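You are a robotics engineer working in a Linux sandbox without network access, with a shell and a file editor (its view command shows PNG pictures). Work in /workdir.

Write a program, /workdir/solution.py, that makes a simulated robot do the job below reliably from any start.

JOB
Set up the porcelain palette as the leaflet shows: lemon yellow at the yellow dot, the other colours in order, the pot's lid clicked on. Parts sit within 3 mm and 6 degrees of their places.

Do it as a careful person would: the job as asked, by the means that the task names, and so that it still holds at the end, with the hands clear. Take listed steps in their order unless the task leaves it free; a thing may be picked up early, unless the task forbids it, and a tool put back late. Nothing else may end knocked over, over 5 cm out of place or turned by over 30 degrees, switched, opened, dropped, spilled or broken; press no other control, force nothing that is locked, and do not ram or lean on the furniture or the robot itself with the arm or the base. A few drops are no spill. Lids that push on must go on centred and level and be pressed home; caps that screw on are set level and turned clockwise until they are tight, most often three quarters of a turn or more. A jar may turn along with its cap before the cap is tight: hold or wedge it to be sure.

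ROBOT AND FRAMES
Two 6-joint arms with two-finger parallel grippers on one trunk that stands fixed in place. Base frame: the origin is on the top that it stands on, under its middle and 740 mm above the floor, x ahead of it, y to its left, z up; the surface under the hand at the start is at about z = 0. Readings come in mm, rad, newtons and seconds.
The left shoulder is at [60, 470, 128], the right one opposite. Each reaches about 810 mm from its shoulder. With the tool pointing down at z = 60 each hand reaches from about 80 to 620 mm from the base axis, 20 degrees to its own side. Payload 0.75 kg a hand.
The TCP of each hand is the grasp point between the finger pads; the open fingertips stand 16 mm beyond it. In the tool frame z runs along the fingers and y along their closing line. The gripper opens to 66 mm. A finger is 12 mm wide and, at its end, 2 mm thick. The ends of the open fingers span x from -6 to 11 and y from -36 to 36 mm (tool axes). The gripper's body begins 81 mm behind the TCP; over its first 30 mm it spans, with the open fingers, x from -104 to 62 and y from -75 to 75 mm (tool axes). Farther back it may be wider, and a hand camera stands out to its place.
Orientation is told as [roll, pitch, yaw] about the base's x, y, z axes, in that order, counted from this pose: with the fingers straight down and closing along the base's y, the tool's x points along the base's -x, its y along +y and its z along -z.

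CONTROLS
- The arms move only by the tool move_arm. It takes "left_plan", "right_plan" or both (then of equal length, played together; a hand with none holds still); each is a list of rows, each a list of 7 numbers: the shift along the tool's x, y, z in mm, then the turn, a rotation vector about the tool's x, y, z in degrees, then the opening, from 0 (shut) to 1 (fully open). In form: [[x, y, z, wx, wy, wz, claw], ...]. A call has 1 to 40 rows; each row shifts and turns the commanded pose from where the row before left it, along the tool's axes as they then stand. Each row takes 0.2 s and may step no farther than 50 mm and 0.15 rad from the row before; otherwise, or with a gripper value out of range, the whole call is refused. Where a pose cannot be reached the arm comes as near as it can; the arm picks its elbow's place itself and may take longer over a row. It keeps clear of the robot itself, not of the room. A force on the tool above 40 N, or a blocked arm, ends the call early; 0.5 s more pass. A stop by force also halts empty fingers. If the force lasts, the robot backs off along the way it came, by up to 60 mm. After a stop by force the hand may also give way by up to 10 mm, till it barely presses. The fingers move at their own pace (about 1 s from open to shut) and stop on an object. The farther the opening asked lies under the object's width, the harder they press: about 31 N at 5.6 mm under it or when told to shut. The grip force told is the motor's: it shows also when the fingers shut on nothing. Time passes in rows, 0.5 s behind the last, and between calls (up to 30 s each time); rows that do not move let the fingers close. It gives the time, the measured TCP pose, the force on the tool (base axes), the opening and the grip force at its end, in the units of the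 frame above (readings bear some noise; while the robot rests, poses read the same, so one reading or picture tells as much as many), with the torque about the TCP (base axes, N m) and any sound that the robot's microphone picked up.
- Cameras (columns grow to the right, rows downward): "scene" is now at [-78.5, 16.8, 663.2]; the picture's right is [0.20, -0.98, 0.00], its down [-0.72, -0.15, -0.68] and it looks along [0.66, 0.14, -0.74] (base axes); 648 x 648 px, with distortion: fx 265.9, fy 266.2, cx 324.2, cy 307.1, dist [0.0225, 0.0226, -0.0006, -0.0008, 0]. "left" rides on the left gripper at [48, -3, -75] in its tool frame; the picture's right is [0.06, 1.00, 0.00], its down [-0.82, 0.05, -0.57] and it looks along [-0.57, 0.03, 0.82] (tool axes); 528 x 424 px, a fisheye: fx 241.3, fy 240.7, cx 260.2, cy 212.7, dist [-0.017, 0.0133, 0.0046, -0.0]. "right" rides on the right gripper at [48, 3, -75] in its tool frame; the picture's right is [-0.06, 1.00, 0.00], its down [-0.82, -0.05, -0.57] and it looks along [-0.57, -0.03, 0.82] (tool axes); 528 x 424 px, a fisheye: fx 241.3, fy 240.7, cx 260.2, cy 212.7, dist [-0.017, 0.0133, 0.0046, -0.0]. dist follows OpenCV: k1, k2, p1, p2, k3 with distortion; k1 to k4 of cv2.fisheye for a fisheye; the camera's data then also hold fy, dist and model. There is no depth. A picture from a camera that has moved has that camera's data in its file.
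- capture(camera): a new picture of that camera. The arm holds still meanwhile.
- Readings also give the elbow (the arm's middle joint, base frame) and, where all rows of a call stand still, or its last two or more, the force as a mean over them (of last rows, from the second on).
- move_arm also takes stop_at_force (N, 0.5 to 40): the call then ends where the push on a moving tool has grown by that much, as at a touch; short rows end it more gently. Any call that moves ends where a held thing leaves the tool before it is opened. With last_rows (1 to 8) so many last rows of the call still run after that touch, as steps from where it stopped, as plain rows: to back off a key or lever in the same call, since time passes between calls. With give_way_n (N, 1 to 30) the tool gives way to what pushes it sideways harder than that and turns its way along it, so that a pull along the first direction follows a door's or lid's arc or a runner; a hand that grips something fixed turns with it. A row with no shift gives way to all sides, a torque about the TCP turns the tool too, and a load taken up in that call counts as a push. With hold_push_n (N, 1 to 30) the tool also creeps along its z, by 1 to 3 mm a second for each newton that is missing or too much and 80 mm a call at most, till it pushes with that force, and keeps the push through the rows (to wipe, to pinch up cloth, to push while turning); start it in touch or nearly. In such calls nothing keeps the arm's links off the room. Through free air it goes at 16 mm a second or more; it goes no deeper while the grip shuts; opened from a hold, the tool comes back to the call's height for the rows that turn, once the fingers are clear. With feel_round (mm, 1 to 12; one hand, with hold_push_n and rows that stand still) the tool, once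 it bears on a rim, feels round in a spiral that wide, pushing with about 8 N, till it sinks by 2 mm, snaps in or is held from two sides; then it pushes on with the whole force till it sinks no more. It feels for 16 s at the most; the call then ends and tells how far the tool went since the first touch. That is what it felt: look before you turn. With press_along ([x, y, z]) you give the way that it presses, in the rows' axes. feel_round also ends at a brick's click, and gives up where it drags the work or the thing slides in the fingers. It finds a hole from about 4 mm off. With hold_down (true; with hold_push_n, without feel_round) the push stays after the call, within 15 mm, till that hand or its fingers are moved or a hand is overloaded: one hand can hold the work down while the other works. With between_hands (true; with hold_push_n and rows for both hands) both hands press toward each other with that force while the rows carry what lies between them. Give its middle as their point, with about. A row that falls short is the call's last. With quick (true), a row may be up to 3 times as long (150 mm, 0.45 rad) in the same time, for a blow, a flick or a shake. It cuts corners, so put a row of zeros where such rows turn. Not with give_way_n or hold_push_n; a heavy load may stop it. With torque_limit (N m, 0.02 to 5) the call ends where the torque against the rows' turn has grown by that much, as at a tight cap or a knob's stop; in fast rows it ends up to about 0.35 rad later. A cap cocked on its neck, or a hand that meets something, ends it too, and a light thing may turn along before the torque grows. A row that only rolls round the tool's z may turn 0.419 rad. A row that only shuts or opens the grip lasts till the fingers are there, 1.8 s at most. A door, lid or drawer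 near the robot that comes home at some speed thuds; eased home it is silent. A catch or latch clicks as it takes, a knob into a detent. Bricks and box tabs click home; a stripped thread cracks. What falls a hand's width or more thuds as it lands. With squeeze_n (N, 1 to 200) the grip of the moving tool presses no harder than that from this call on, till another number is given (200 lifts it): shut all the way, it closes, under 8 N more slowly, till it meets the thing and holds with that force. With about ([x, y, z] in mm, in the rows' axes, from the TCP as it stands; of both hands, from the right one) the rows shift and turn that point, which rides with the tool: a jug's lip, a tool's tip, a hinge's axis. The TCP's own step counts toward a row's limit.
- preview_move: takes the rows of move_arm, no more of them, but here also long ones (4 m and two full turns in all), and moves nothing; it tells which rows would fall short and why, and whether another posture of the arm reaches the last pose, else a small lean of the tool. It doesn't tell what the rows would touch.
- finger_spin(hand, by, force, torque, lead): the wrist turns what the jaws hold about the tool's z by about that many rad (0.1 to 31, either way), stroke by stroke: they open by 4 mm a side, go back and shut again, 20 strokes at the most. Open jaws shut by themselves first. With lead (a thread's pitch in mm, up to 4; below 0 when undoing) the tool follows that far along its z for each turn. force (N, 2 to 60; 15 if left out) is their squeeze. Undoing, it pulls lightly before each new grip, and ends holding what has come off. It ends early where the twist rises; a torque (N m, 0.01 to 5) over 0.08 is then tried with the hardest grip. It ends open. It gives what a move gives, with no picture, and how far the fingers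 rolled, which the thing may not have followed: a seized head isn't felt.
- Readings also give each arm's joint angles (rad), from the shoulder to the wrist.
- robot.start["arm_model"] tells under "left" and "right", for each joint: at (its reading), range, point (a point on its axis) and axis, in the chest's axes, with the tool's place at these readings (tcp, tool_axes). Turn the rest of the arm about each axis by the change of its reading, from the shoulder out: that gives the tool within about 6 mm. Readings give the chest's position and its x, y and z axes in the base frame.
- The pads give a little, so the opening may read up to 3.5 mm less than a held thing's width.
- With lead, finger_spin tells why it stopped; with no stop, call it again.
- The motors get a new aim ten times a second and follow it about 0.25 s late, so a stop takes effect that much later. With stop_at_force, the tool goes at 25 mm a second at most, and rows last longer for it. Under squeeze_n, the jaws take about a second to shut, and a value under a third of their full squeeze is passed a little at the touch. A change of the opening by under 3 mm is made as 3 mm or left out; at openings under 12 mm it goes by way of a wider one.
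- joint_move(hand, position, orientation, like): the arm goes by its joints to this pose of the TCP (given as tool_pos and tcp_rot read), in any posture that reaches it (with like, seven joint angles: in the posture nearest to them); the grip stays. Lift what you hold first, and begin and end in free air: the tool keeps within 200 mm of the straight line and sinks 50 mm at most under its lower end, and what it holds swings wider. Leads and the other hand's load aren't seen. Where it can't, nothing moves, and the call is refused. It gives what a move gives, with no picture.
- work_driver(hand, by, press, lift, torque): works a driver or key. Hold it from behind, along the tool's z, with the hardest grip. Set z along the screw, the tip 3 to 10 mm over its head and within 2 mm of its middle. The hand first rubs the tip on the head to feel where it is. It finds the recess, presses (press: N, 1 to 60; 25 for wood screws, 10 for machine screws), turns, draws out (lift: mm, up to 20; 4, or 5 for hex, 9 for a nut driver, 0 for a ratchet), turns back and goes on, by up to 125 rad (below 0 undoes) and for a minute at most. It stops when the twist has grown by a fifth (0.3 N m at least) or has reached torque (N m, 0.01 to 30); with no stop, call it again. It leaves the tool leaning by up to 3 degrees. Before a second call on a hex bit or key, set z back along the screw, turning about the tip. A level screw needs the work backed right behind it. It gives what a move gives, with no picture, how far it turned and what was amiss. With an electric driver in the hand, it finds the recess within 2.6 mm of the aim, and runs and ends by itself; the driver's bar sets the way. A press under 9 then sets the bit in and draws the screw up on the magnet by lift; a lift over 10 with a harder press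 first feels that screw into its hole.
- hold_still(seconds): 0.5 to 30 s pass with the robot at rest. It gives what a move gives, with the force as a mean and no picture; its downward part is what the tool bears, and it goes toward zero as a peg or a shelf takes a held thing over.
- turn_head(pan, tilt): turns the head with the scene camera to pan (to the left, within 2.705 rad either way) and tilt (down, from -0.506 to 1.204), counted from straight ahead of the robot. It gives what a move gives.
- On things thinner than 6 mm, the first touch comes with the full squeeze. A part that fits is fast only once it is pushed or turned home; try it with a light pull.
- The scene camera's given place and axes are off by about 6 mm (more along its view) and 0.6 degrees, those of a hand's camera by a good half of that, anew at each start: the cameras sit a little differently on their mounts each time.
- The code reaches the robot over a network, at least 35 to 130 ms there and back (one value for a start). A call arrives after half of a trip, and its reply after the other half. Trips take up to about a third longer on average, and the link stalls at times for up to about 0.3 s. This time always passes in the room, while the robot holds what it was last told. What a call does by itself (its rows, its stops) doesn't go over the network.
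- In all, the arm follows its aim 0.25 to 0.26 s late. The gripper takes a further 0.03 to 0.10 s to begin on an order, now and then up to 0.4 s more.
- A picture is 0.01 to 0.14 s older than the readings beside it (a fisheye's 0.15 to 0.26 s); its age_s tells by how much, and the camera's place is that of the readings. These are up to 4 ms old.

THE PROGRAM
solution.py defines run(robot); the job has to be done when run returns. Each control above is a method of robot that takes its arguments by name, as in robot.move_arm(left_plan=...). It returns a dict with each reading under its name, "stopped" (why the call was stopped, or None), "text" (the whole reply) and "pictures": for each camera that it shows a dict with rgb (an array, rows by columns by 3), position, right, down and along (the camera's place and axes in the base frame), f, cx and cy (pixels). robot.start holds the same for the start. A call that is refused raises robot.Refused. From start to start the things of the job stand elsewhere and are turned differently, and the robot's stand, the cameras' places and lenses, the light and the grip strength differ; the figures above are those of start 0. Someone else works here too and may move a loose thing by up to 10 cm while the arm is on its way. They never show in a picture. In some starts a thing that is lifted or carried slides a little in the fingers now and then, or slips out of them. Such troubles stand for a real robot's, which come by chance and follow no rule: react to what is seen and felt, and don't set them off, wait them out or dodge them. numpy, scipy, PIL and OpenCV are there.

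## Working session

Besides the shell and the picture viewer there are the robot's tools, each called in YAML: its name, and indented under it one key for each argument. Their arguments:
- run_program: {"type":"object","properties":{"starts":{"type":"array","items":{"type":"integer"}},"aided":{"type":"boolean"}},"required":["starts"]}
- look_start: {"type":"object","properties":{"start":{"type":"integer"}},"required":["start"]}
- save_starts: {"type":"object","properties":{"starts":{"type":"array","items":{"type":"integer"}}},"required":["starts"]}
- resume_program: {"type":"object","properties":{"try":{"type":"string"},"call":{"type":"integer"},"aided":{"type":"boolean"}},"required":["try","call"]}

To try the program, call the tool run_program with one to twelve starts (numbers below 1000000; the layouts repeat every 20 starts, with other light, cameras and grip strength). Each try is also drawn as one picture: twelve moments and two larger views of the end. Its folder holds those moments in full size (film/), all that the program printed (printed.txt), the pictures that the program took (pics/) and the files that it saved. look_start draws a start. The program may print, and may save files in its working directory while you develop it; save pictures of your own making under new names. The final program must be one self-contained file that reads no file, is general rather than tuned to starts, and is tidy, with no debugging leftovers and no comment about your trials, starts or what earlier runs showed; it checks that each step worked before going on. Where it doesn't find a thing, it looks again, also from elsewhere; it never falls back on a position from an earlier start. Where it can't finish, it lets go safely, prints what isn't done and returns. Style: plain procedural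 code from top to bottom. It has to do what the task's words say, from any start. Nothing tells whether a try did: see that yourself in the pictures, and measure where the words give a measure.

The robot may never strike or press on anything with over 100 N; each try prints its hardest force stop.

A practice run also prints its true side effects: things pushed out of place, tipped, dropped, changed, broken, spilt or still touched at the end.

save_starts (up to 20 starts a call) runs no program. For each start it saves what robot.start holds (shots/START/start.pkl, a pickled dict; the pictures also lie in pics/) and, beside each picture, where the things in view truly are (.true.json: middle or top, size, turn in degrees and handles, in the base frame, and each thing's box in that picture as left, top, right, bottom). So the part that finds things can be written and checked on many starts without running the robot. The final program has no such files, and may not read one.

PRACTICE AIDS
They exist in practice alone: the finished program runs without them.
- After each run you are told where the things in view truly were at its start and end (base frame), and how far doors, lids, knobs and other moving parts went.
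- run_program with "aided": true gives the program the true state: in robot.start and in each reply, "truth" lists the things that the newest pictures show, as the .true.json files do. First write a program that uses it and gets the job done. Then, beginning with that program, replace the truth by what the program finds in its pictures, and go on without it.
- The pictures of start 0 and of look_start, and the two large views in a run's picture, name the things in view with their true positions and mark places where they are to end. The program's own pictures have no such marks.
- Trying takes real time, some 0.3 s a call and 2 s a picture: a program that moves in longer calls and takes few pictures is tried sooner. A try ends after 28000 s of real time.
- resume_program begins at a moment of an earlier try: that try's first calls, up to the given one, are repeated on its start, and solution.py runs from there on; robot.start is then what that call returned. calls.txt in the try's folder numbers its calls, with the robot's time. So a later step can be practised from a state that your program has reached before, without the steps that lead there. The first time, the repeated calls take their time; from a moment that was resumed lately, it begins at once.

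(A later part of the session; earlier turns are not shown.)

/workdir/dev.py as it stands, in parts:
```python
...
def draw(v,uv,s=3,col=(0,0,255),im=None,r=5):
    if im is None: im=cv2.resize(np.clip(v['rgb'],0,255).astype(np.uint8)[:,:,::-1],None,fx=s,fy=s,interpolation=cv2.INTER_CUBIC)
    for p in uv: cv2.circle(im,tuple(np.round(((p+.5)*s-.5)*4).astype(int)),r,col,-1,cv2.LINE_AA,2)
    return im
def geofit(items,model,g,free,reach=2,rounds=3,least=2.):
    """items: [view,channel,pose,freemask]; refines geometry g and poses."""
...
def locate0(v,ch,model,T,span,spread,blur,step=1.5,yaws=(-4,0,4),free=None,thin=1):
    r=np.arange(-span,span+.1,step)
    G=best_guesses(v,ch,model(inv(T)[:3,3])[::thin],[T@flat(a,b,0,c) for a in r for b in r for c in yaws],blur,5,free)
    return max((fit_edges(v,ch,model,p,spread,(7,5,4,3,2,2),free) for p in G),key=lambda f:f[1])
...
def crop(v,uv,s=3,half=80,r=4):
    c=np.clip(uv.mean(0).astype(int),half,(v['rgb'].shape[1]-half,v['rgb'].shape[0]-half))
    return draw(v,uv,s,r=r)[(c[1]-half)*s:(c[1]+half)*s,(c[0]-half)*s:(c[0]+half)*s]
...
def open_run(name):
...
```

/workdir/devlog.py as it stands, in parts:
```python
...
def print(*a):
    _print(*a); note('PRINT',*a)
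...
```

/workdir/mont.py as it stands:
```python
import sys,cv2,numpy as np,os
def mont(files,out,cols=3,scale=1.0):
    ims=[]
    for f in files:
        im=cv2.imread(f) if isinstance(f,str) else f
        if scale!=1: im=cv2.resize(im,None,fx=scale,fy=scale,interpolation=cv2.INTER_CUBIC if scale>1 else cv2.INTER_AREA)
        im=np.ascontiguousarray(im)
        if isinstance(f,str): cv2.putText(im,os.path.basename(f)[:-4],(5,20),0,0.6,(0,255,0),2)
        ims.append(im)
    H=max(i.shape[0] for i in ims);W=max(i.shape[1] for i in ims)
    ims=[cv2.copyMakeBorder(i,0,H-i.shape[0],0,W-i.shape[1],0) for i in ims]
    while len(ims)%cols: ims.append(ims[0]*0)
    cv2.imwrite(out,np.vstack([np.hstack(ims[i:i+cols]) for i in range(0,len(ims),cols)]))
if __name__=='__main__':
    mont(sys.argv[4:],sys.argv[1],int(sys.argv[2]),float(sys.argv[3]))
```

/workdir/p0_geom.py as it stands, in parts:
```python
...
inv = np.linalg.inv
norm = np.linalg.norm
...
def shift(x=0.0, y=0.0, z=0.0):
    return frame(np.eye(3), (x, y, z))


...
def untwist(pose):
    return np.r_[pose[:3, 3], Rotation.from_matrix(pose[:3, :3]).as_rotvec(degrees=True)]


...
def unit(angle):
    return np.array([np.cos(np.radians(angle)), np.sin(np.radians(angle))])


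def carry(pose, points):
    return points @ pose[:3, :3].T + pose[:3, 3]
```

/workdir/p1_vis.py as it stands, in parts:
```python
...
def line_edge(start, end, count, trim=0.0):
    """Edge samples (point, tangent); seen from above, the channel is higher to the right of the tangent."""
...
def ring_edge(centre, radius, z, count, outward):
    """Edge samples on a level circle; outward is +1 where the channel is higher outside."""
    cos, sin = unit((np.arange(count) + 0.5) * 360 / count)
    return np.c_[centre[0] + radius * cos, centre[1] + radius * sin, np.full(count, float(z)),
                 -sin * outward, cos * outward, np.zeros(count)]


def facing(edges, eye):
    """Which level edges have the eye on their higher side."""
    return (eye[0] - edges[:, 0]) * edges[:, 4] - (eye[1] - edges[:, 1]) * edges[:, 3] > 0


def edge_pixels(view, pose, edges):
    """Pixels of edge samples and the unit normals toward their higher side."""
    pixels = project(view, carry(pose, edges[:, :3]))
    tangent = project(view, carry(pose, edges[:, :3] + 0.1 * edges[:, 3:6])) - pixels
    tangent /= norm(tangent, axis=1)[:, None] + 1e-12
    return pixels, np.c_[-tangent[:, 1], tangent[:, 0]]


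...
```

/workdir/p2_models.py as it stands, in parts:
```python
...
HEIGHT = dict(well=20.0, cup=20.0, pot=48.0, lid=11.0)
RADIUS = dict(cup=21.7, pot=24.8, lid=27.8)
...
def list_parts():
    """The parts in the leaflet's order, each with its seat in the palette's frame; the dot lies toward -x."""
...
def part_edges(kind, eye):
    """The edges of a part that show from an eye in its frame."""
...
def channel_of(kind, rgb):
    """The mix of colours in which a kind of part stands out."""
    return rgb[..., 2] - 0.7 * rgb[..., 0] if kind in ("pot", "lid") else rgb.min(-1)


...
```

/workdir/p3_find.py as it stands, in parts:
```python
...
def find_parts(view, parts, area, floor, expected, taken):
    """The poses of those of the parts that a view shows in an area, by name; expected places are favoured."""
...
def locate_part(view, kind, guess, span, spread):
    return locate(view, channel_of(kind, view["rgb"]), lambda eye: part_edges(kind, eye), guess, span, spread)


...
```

View /workdir/v/a.png

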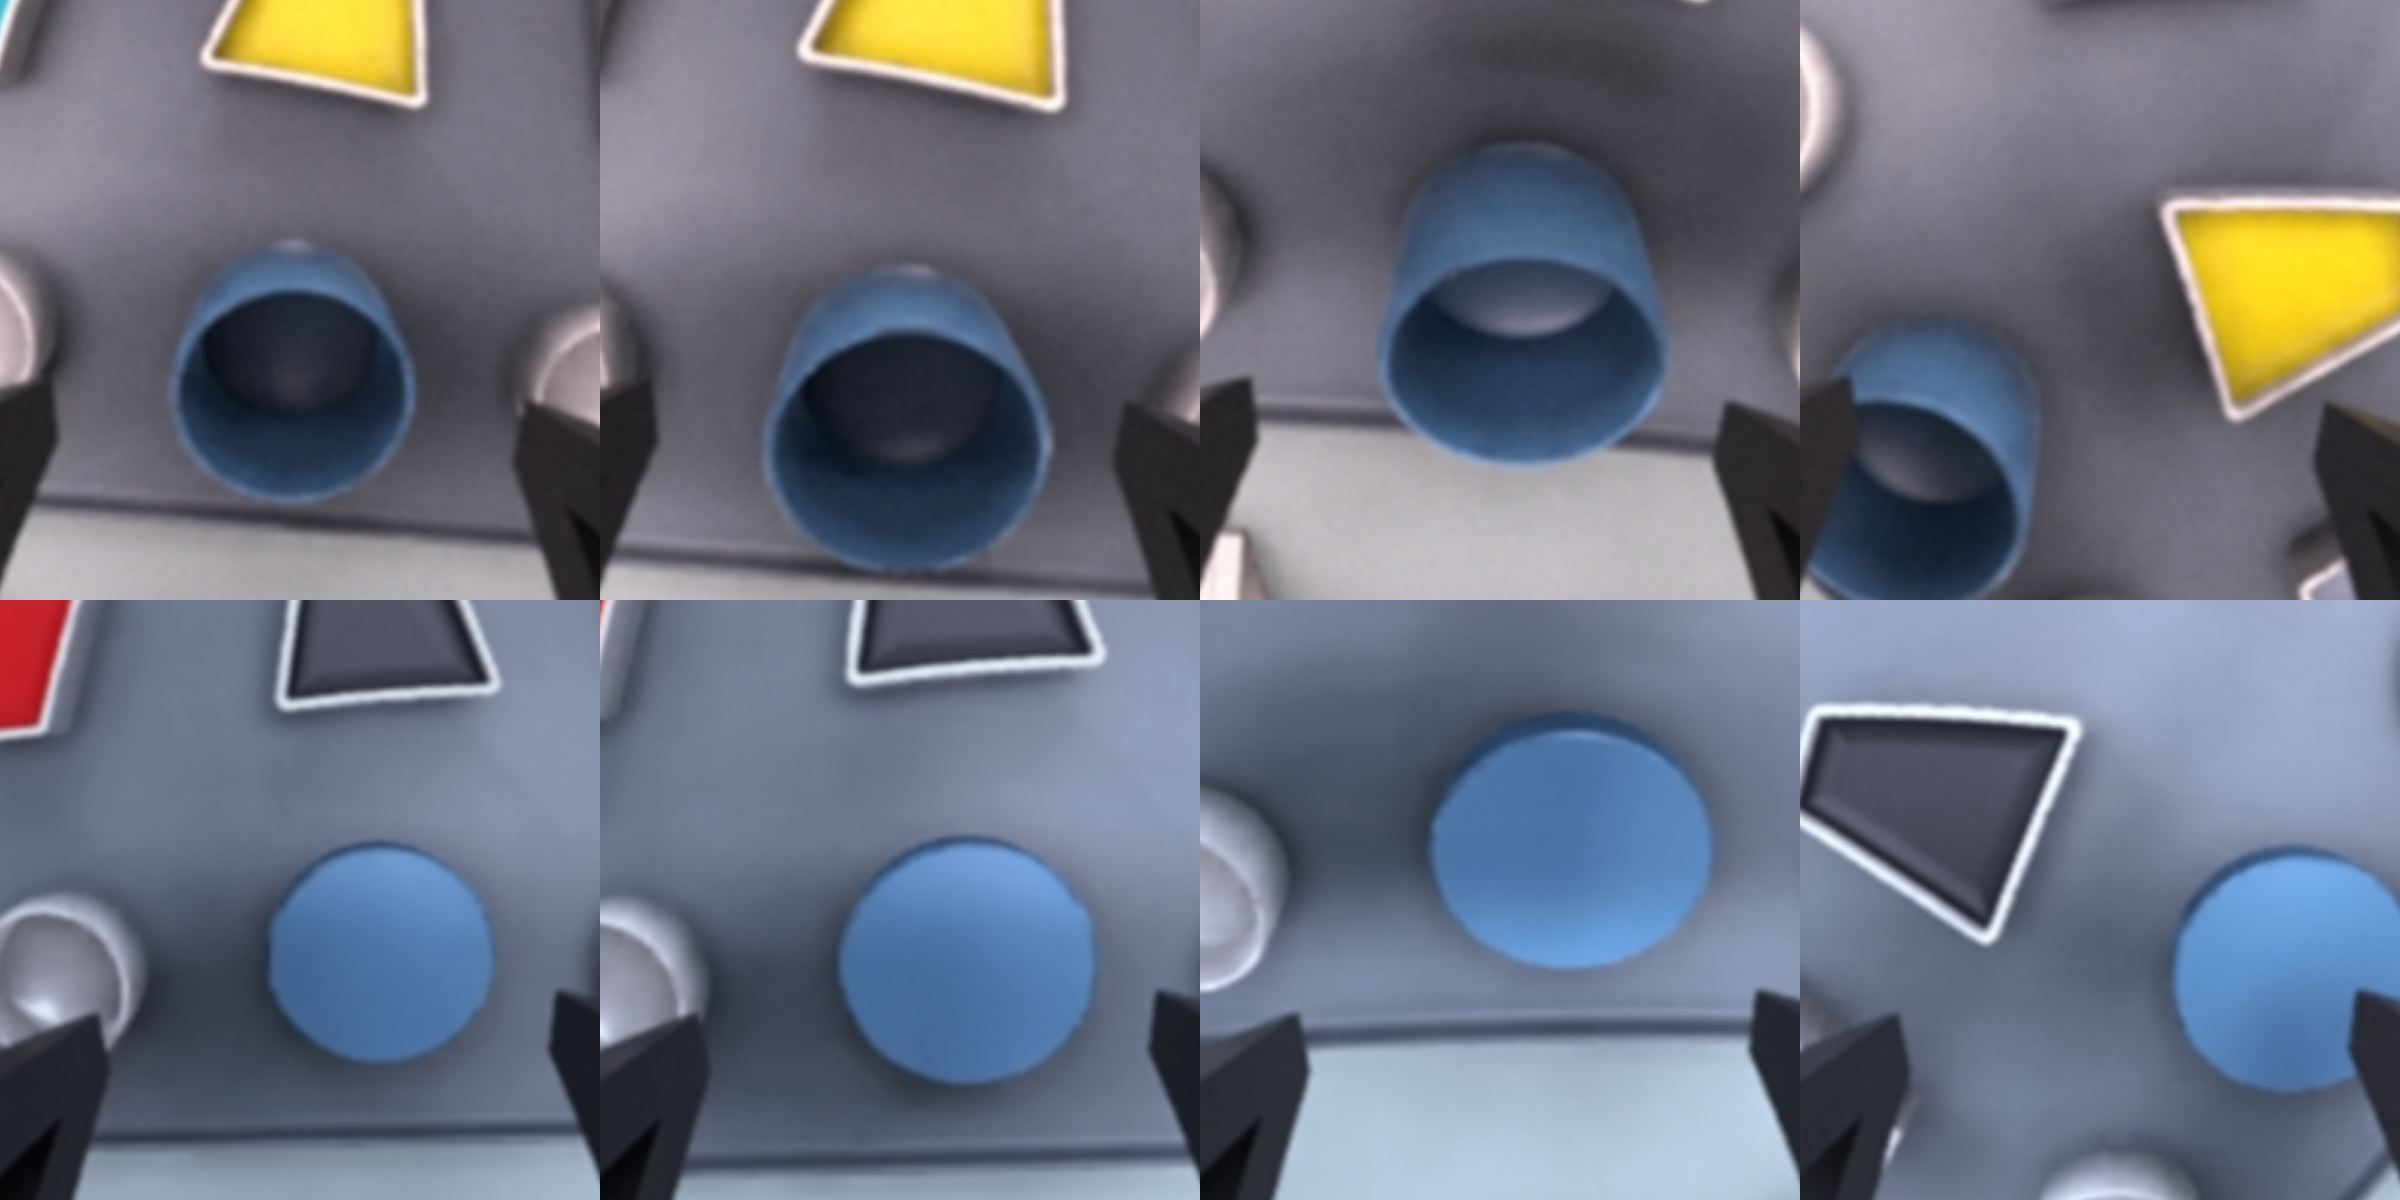

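```bash
cd /workdir && cat > t15.py <<'E'
from dev import *
def model(g,eye,it=None):
    kind=g['kind'] if 0 else KIND
    top=ring_edge((0,0),g['top'],g['H'],48,-1); near=~facing(ring_edge((0,0),25,0,48,-1),eye)
    E=[top[~near],ring_edge((0,0),g['bot'],0,48,-1)[near]]
    if kind!='lid': E.append(ring_edge((0,0),g['inn'],g['H'],48,1)[near])
    else: E.append(top[near])
    if norm(eye[:2])>35:
        for side in(-1,1):
            x,y=g['side']*unit(np.degrees(np.arctan2(eye[1],eye[0])+side*np.arccos(25/norm(eye[:2]))))
            E.append(line_edge(*[(x,y,g['H']),(x,y,0)][::side],int(H0/5),2))
    return np.vstack(E)
L,view=open_run('015')
parts=list_parts()
for KIND,ids,H0,g,xy in(('pot',(3,4,5,6),44,dict(top=25,bot=25,inn=23,side=25,H=44.),(406.5,388)),('lid',(8,9,10,11),11,dict(top=28,bot=28,inn=23,side=28,H=11.),(418,-225))):
    items=[];ims=[]
    for i in ids:
        v=view(i);x,y=xy
        f=find_parts(v,[p for p in parts if p['kind']=='well'],(y+150,y-150,x-150,x+150),4,{},[])
        W=[locate_part(v,'well',p,4,[5,5,8,4,4,6]) for p in f.values()]
        W=[w[0] for w in W if w[2]>.7 and w[1]>40]
        print(i,[(w[:3,3].round(1),(w[:2,2]*57).round(1)) for w in W])
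        w=min(W,key=lambda w:norm(w[:2,3]-xy))
        loc=carry(inv(w),np.array([x,y,4.]));T=w@shift(loc[0],loc[1],0)
        ch=channel_of(KIND,v['rgb'])
        T,h,n=locate0(v,ch,lambda e:model(g,e),inv(v['pose'])@T,12,[5,5,1,1,1,.1],1.5,yaws=(0,))
        print('   ',h,n,(v['pose']@T)[:3,3])
        items.append([v,ch,T,v['free'],[5,5,1,1,1,.1],T.copy()])
    geofit(items,model,g,['top','bot','side']+(['inn'] if KIND=='pot' else ['H']),reach=3,rounds=4)
    for it in items: ims.append(crop(it[0],edge_pixels(it[0],it[2],model(g,inv(it[2])[:3,3]))[0],3,70))
    mont(ims,f'v/{KIND}.png',4)
mont([cv2.imread('v/pot.png'),cv2.imread('v/lid.png')],'v/a.png',1)
E
python3 t15.py
```

```text
3 [(array([316.9, 388.3,   5.5]), array([ 1.2, -0.1])), (array([321.1, 469.9,   4.1]), array([ 1. , -0.1])), (array([313.1, 304.1,   4.5]), array([-0.6,  3.2]))]
    81 81 [405.72 383.77   3.08]
4 [(array([320.4, 469.7,   4.5]), array([2.5, 1.2])), (array([317. , 389.2,   5.5]), array([ 1.3, -0.9]))]
    73 82 [405.92 384.78   2.94]
5 []Traceback (most recent call last):
  File "/workdir/t15.py", line 23, in <module>
    w=min(W,key=lambda w:norm(w[:2,3]-xy))
ValueError: min() iterable argument is empty
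```

View /workdir/v/a.png

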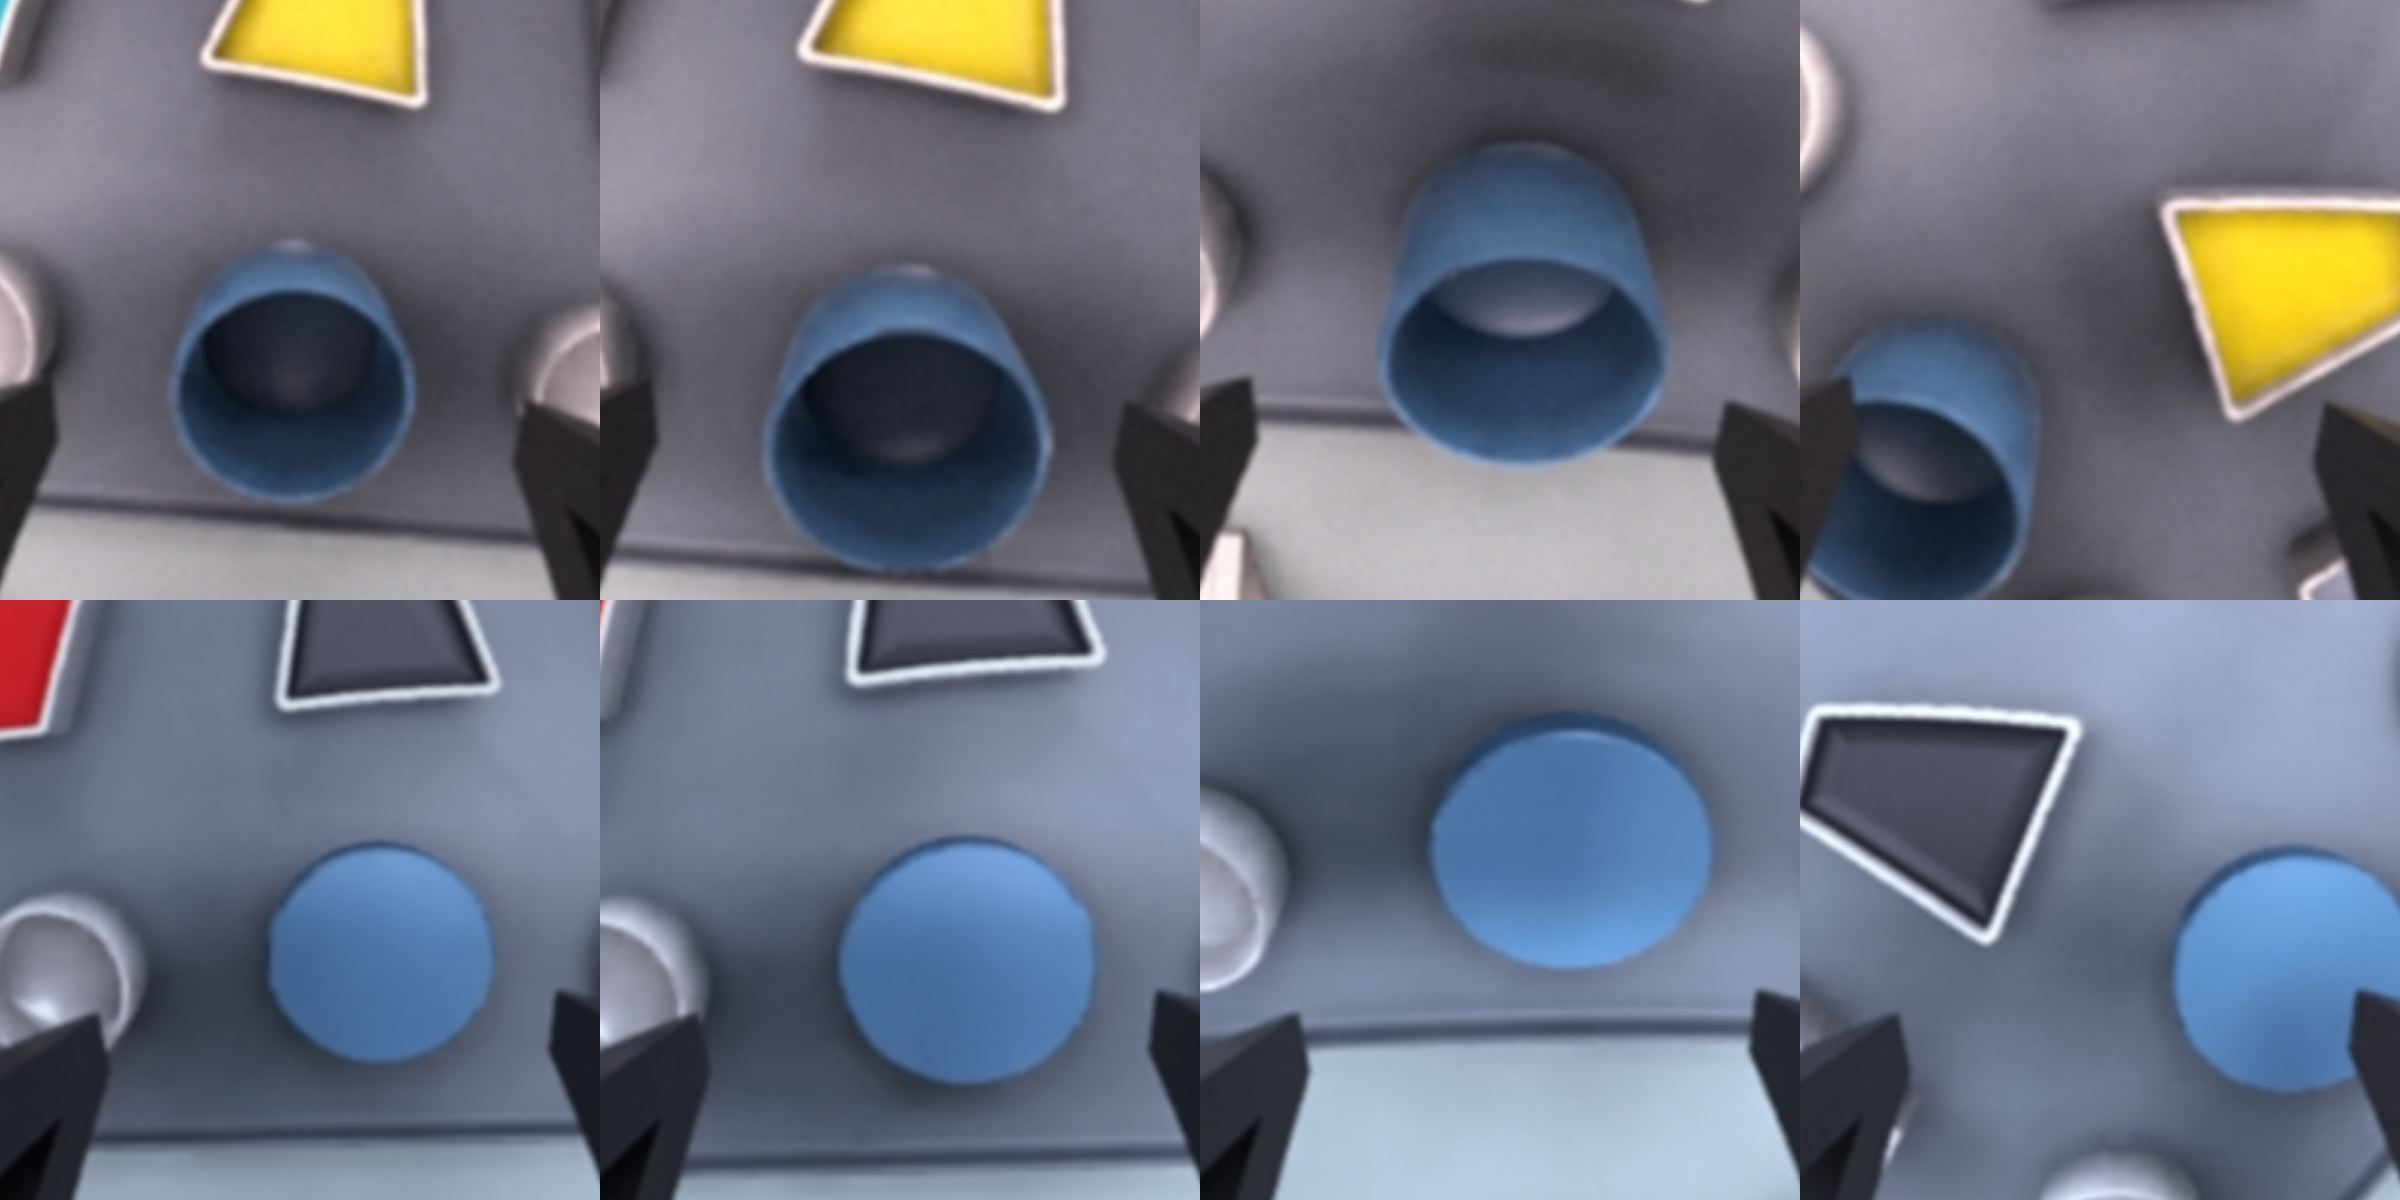

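```bash
cd /workdir && sed -i 's/        w=min(W,key/        if not W: continue\n        w=min(W,key/' t15.py && python3 t15.py
```

```text
3 [(array([316.9, 388.3,   5.5]), array([ 1.2, -0.1])), (array([321.1, 469.9,   4.1]), array([ 1. , -0.1])), (array([313.1, 304.1,   4.5]), array([-0.6,  3.2]))]
    81 81 [405.72 383.77   3.08]
4 [(array([320.4, 469.7,   4.5]), array([2.5, 1.2])), (array([317. , 389.2,   5.5]), array([ 1.3, -0.9]))]
    73 82 [405.92 384.78   2.94]
5 []
6 [(array([317.3, 387.6,   5.1]), array([1.5, 2.1]))]
    52 60 [406.73 384.73   2.67]
{'top': 25.12, 'bot': 24.69, 'inn': 22.77, 'side': 25.28, 'H': 44.0} med 0.159 n 222 sd [0.05 0.08 0.05 0.07]
8 [(array([ 329.2, -300.9,    3.1]), array([-0.3, -1.3])), (array([ 331.1, -138. ,    6.8]), array([ 0.4, -1.1])), (array([ 330.1, -219.1,    4. ]), array([ 0.3, -1.7]))]
    56 69 [ 418.78 -220.34    3.53]
9 [(array([ 328.7, -301.4,    2.7]), array([ 0.4, -1.3])), (array([ 331.4, -136.9,    4.6]), array([-0.9, -1.4]))]
    57 69 [ 418.5  -220.91    4.16]
10 []
11 [(array([ 329.3, -219.9,    3.7]), array([1.2, 0.5]))]
    45 62 [ 418.85 -221.26    2.64]
{'top': 29.98, 'bot': 29.87, 'inn': 23.0, 'side': 29.91, 'H': 0.95} med 0.165 n 202 sd [0.08 0.12 0.1  0.38]
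```

```bash
cd /workdir && sed -i "s/    else: E.append(top\[near\])//; s/+(\['inn'\] if KIND=='pot' else \['H'\])/+(['inn'] if KIND=='pot' else ['H'])/; s/\['top','bot','side'\]+(\['inn'\] if KIND=='pot' else \['H'\])/['top','bot','side','inn'] if KIND=='pot' else ['H','bot']/" t15.py && python3 t15.py | tail -8; cat > t16.py <<'E'
from dev import *
L,view=open_run('012')
ims=[]
for i in(180,181,184,210,211):
    v=view(i);im=draw(v,[],3);ims.append(im[40*3:260*3,150*3:370*3])
mont(ims,'v/a.png',3)
E
python3 t16.py
```

```text
8 [(array([ 329.2, -300.9,    3.1]), array([-0.3, -1.3])), (array([ 331.1, -138. ,    6.8]), array([ 0.4, -1.1])), (array([ 330.1, -219.1,    4. ]), array([ 0.3, -1.7]))]
    46 52 [ 419.63 -220.16    2.97]
9 [(array([ 328.7, -301.4,    2.7]), array([ 0.4, -1.3])), (array([ 331.4, -136.9,    4.6]), array([-0.9, -1.4]))]
    41 52 [ 419.16 -220.89    3.62]
10 []
11 [(array([ 329.3, -219.9,    3.7]), array([1.2, 0.5]))]
    26 44 [ 420.73 -221.96    1.92]
{'top': 28.0, 'bot': 26.84, 'inn': 23.0, 'side': 28.0, 'H': 11.06} med 0.31 n 148 sd [0.22 0.09]
```

View /workdir/v/a.png

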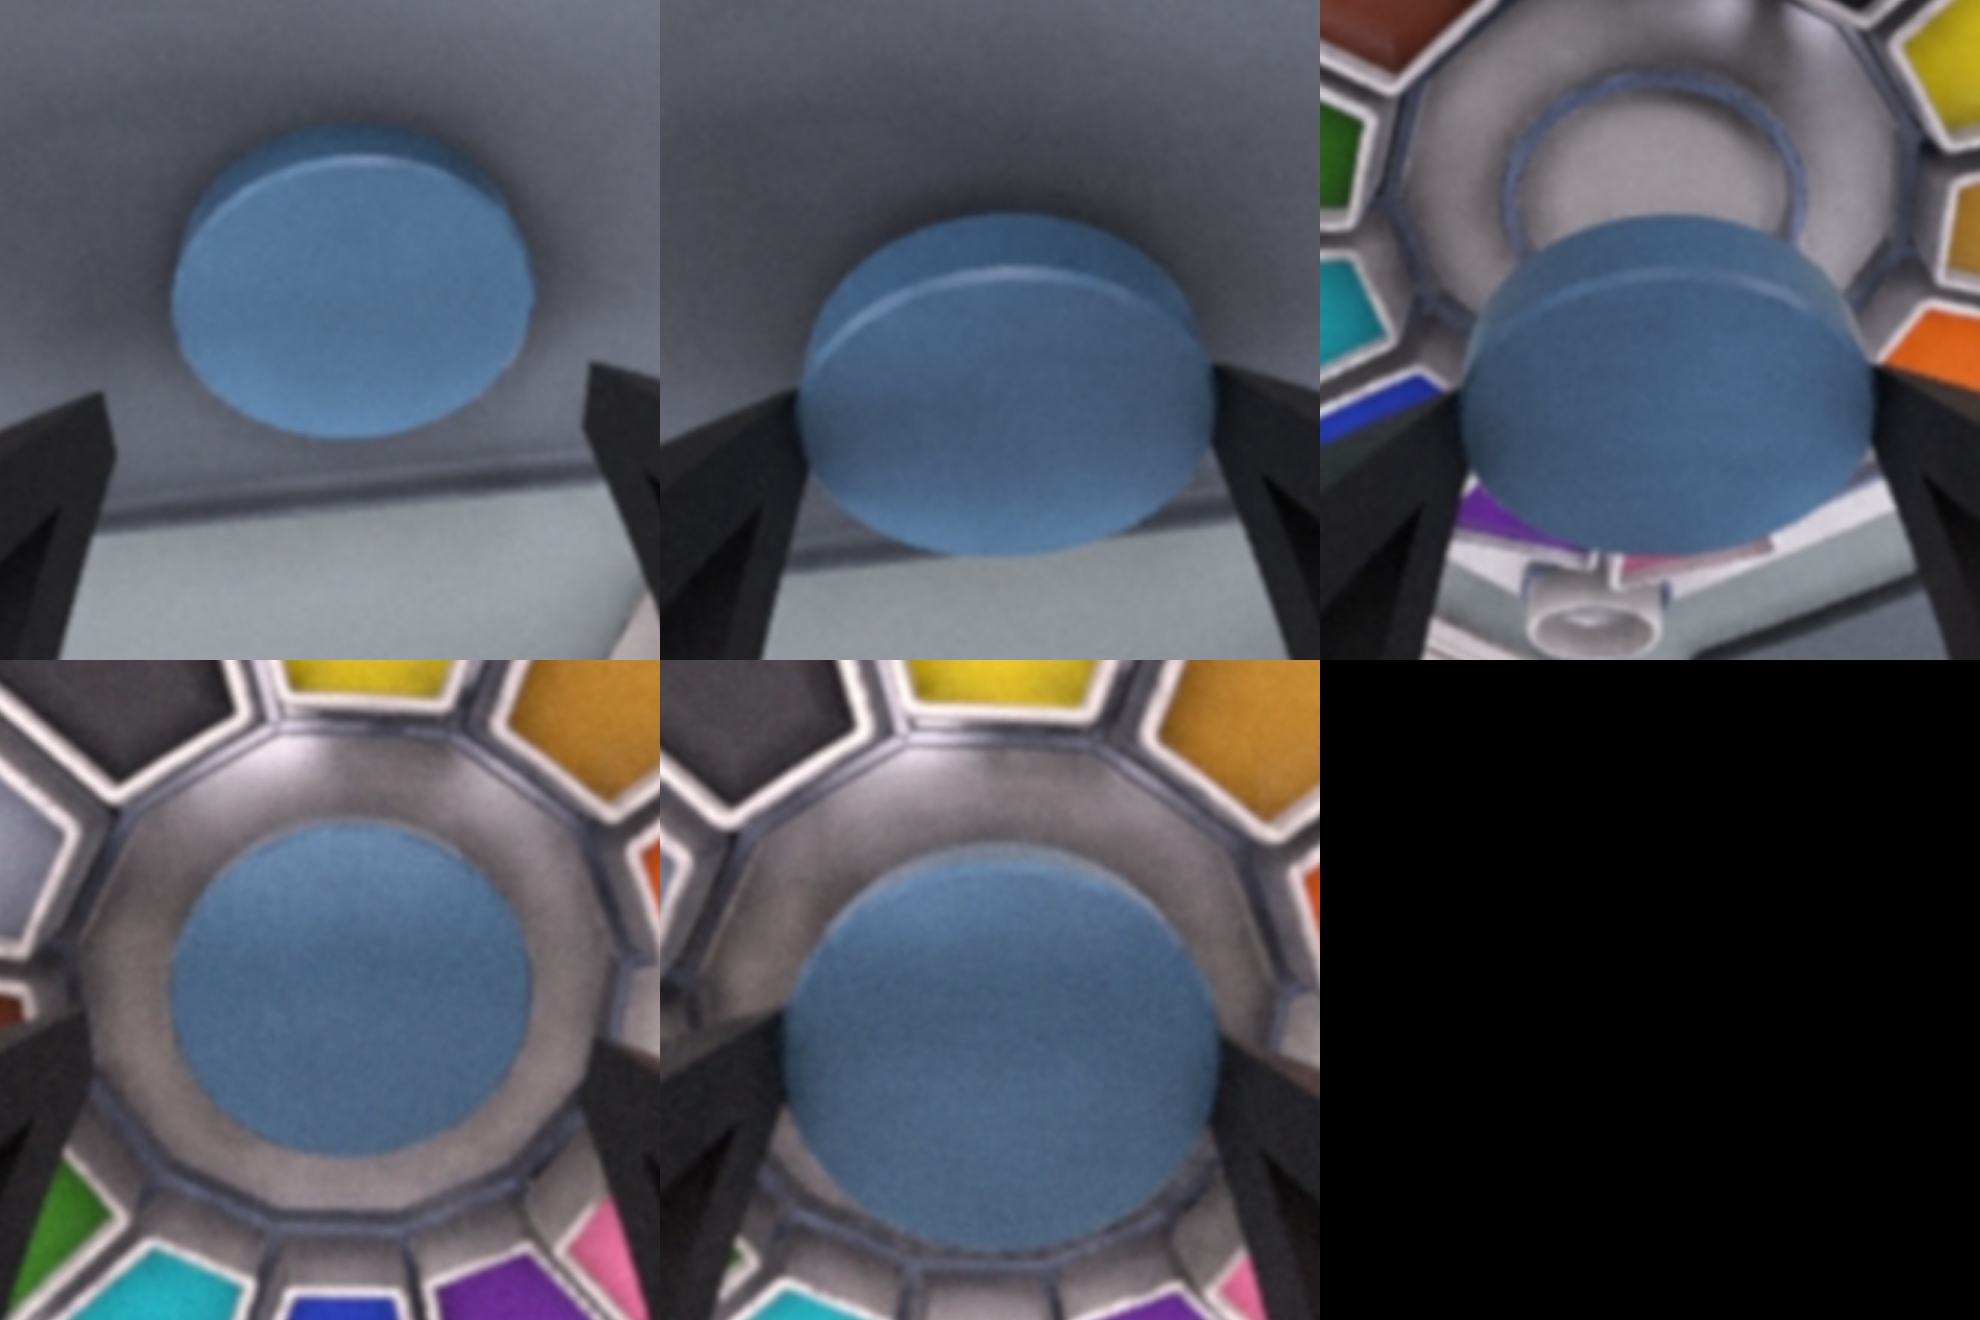

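```bash
cd /workdir && cat > t16.py <<'E'
from dev import *
L,view=open_run('012')
P={l[1]:l for l in L if l[0]=='part'};Q={l[1]:l for l in L if l[0]=='palette'}
ims=[]
RADIUS['lid']=28
for H in(8,9.5,11):
  HEIGHT['lid']=H
  for i in(181,):
    v=view(i);T,h,s=locate_part(v,'lid',P[i][4][0]@shift(z=11-H),0,[3,3,3,1,1,1]);print(H,h,s,untwist(inv(P[i][4][0])@T))
    C=inv(v['pose'])@T
    ims.append(crop(v,np.vstack([edge_pixels(v,C,part_edges('lid',inv(C)[:3,3]))[0],edge_pixels(v,C,ring_edge((0,0),27.6,H-.4,48,1))[0]]),4,80))
mont(ims,'v/a.png',3)
def model(g,eye,it=None):
    near=~facing(ring_edge((0,0),25,0,48,-1),eye)
    E=[ring_edge((0,0),g['top'],20,48,-1)[~near],ring_edge((0,0),g['bot'],0,48,-1)[near],ring_edge((0,0),g['inn'],20,48,1)[near]]
    return np.vstack(E)
parts=list_parts();items=[]
for i in(135,156,165):
    v=view(i);pal=Q[i][4][0];seen=P[i][4][0]
    seat=min((pal@p['seat'] for p in parts),key=lambda s:norm(s[:3,3]-seen[:3,3]))
    T=inv(v['pose'])@seat
    items.append([v,v['rgb'].min(2),T,v['free'],[.4,.4,.3,.3,.3,.01],T.copy()])
g=dict(top=22,bot=21.5,inn=19.7)
geofit(items,model,g,['top','bot','inn'],reach=3,rounds=4)
for it in items: print(untwist(inv(it[5])@it[2]))
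ims+=[crop(it[0],edge_pixels(it[0],it[2],model(g,inv(it[2])[:3,3]))[0],4,80) for it in items]
mont(ims,'v/a.png',3)
E
python3 t16.py
```

```text
8 33 0.8918918918918919 [ 0.54 -0.11  1.61  0.01 -0.95  0.  ]
9.5 38 1.0 [ 1.5  -0.1  -0.34 -0.01 -0.71  0.  ]
11 40 1.0 [ 2.24 -0.15 -2.07 -0.04 -0.15  0.  ]
{'top': 21.82, 'bot': 21.12, 'inn': 19.54} med 0.434 n 173 sd [0.02 0.04 0.04]
[ 1.49 -0.05 -0.37 -0.05  0.25  0.  ]
[-0.8  -0.63 -0.09 -0.04 -0.1   0.  ]
[ 1.49 -0.68  0.31  0.29  0.11 -0.  ]
```

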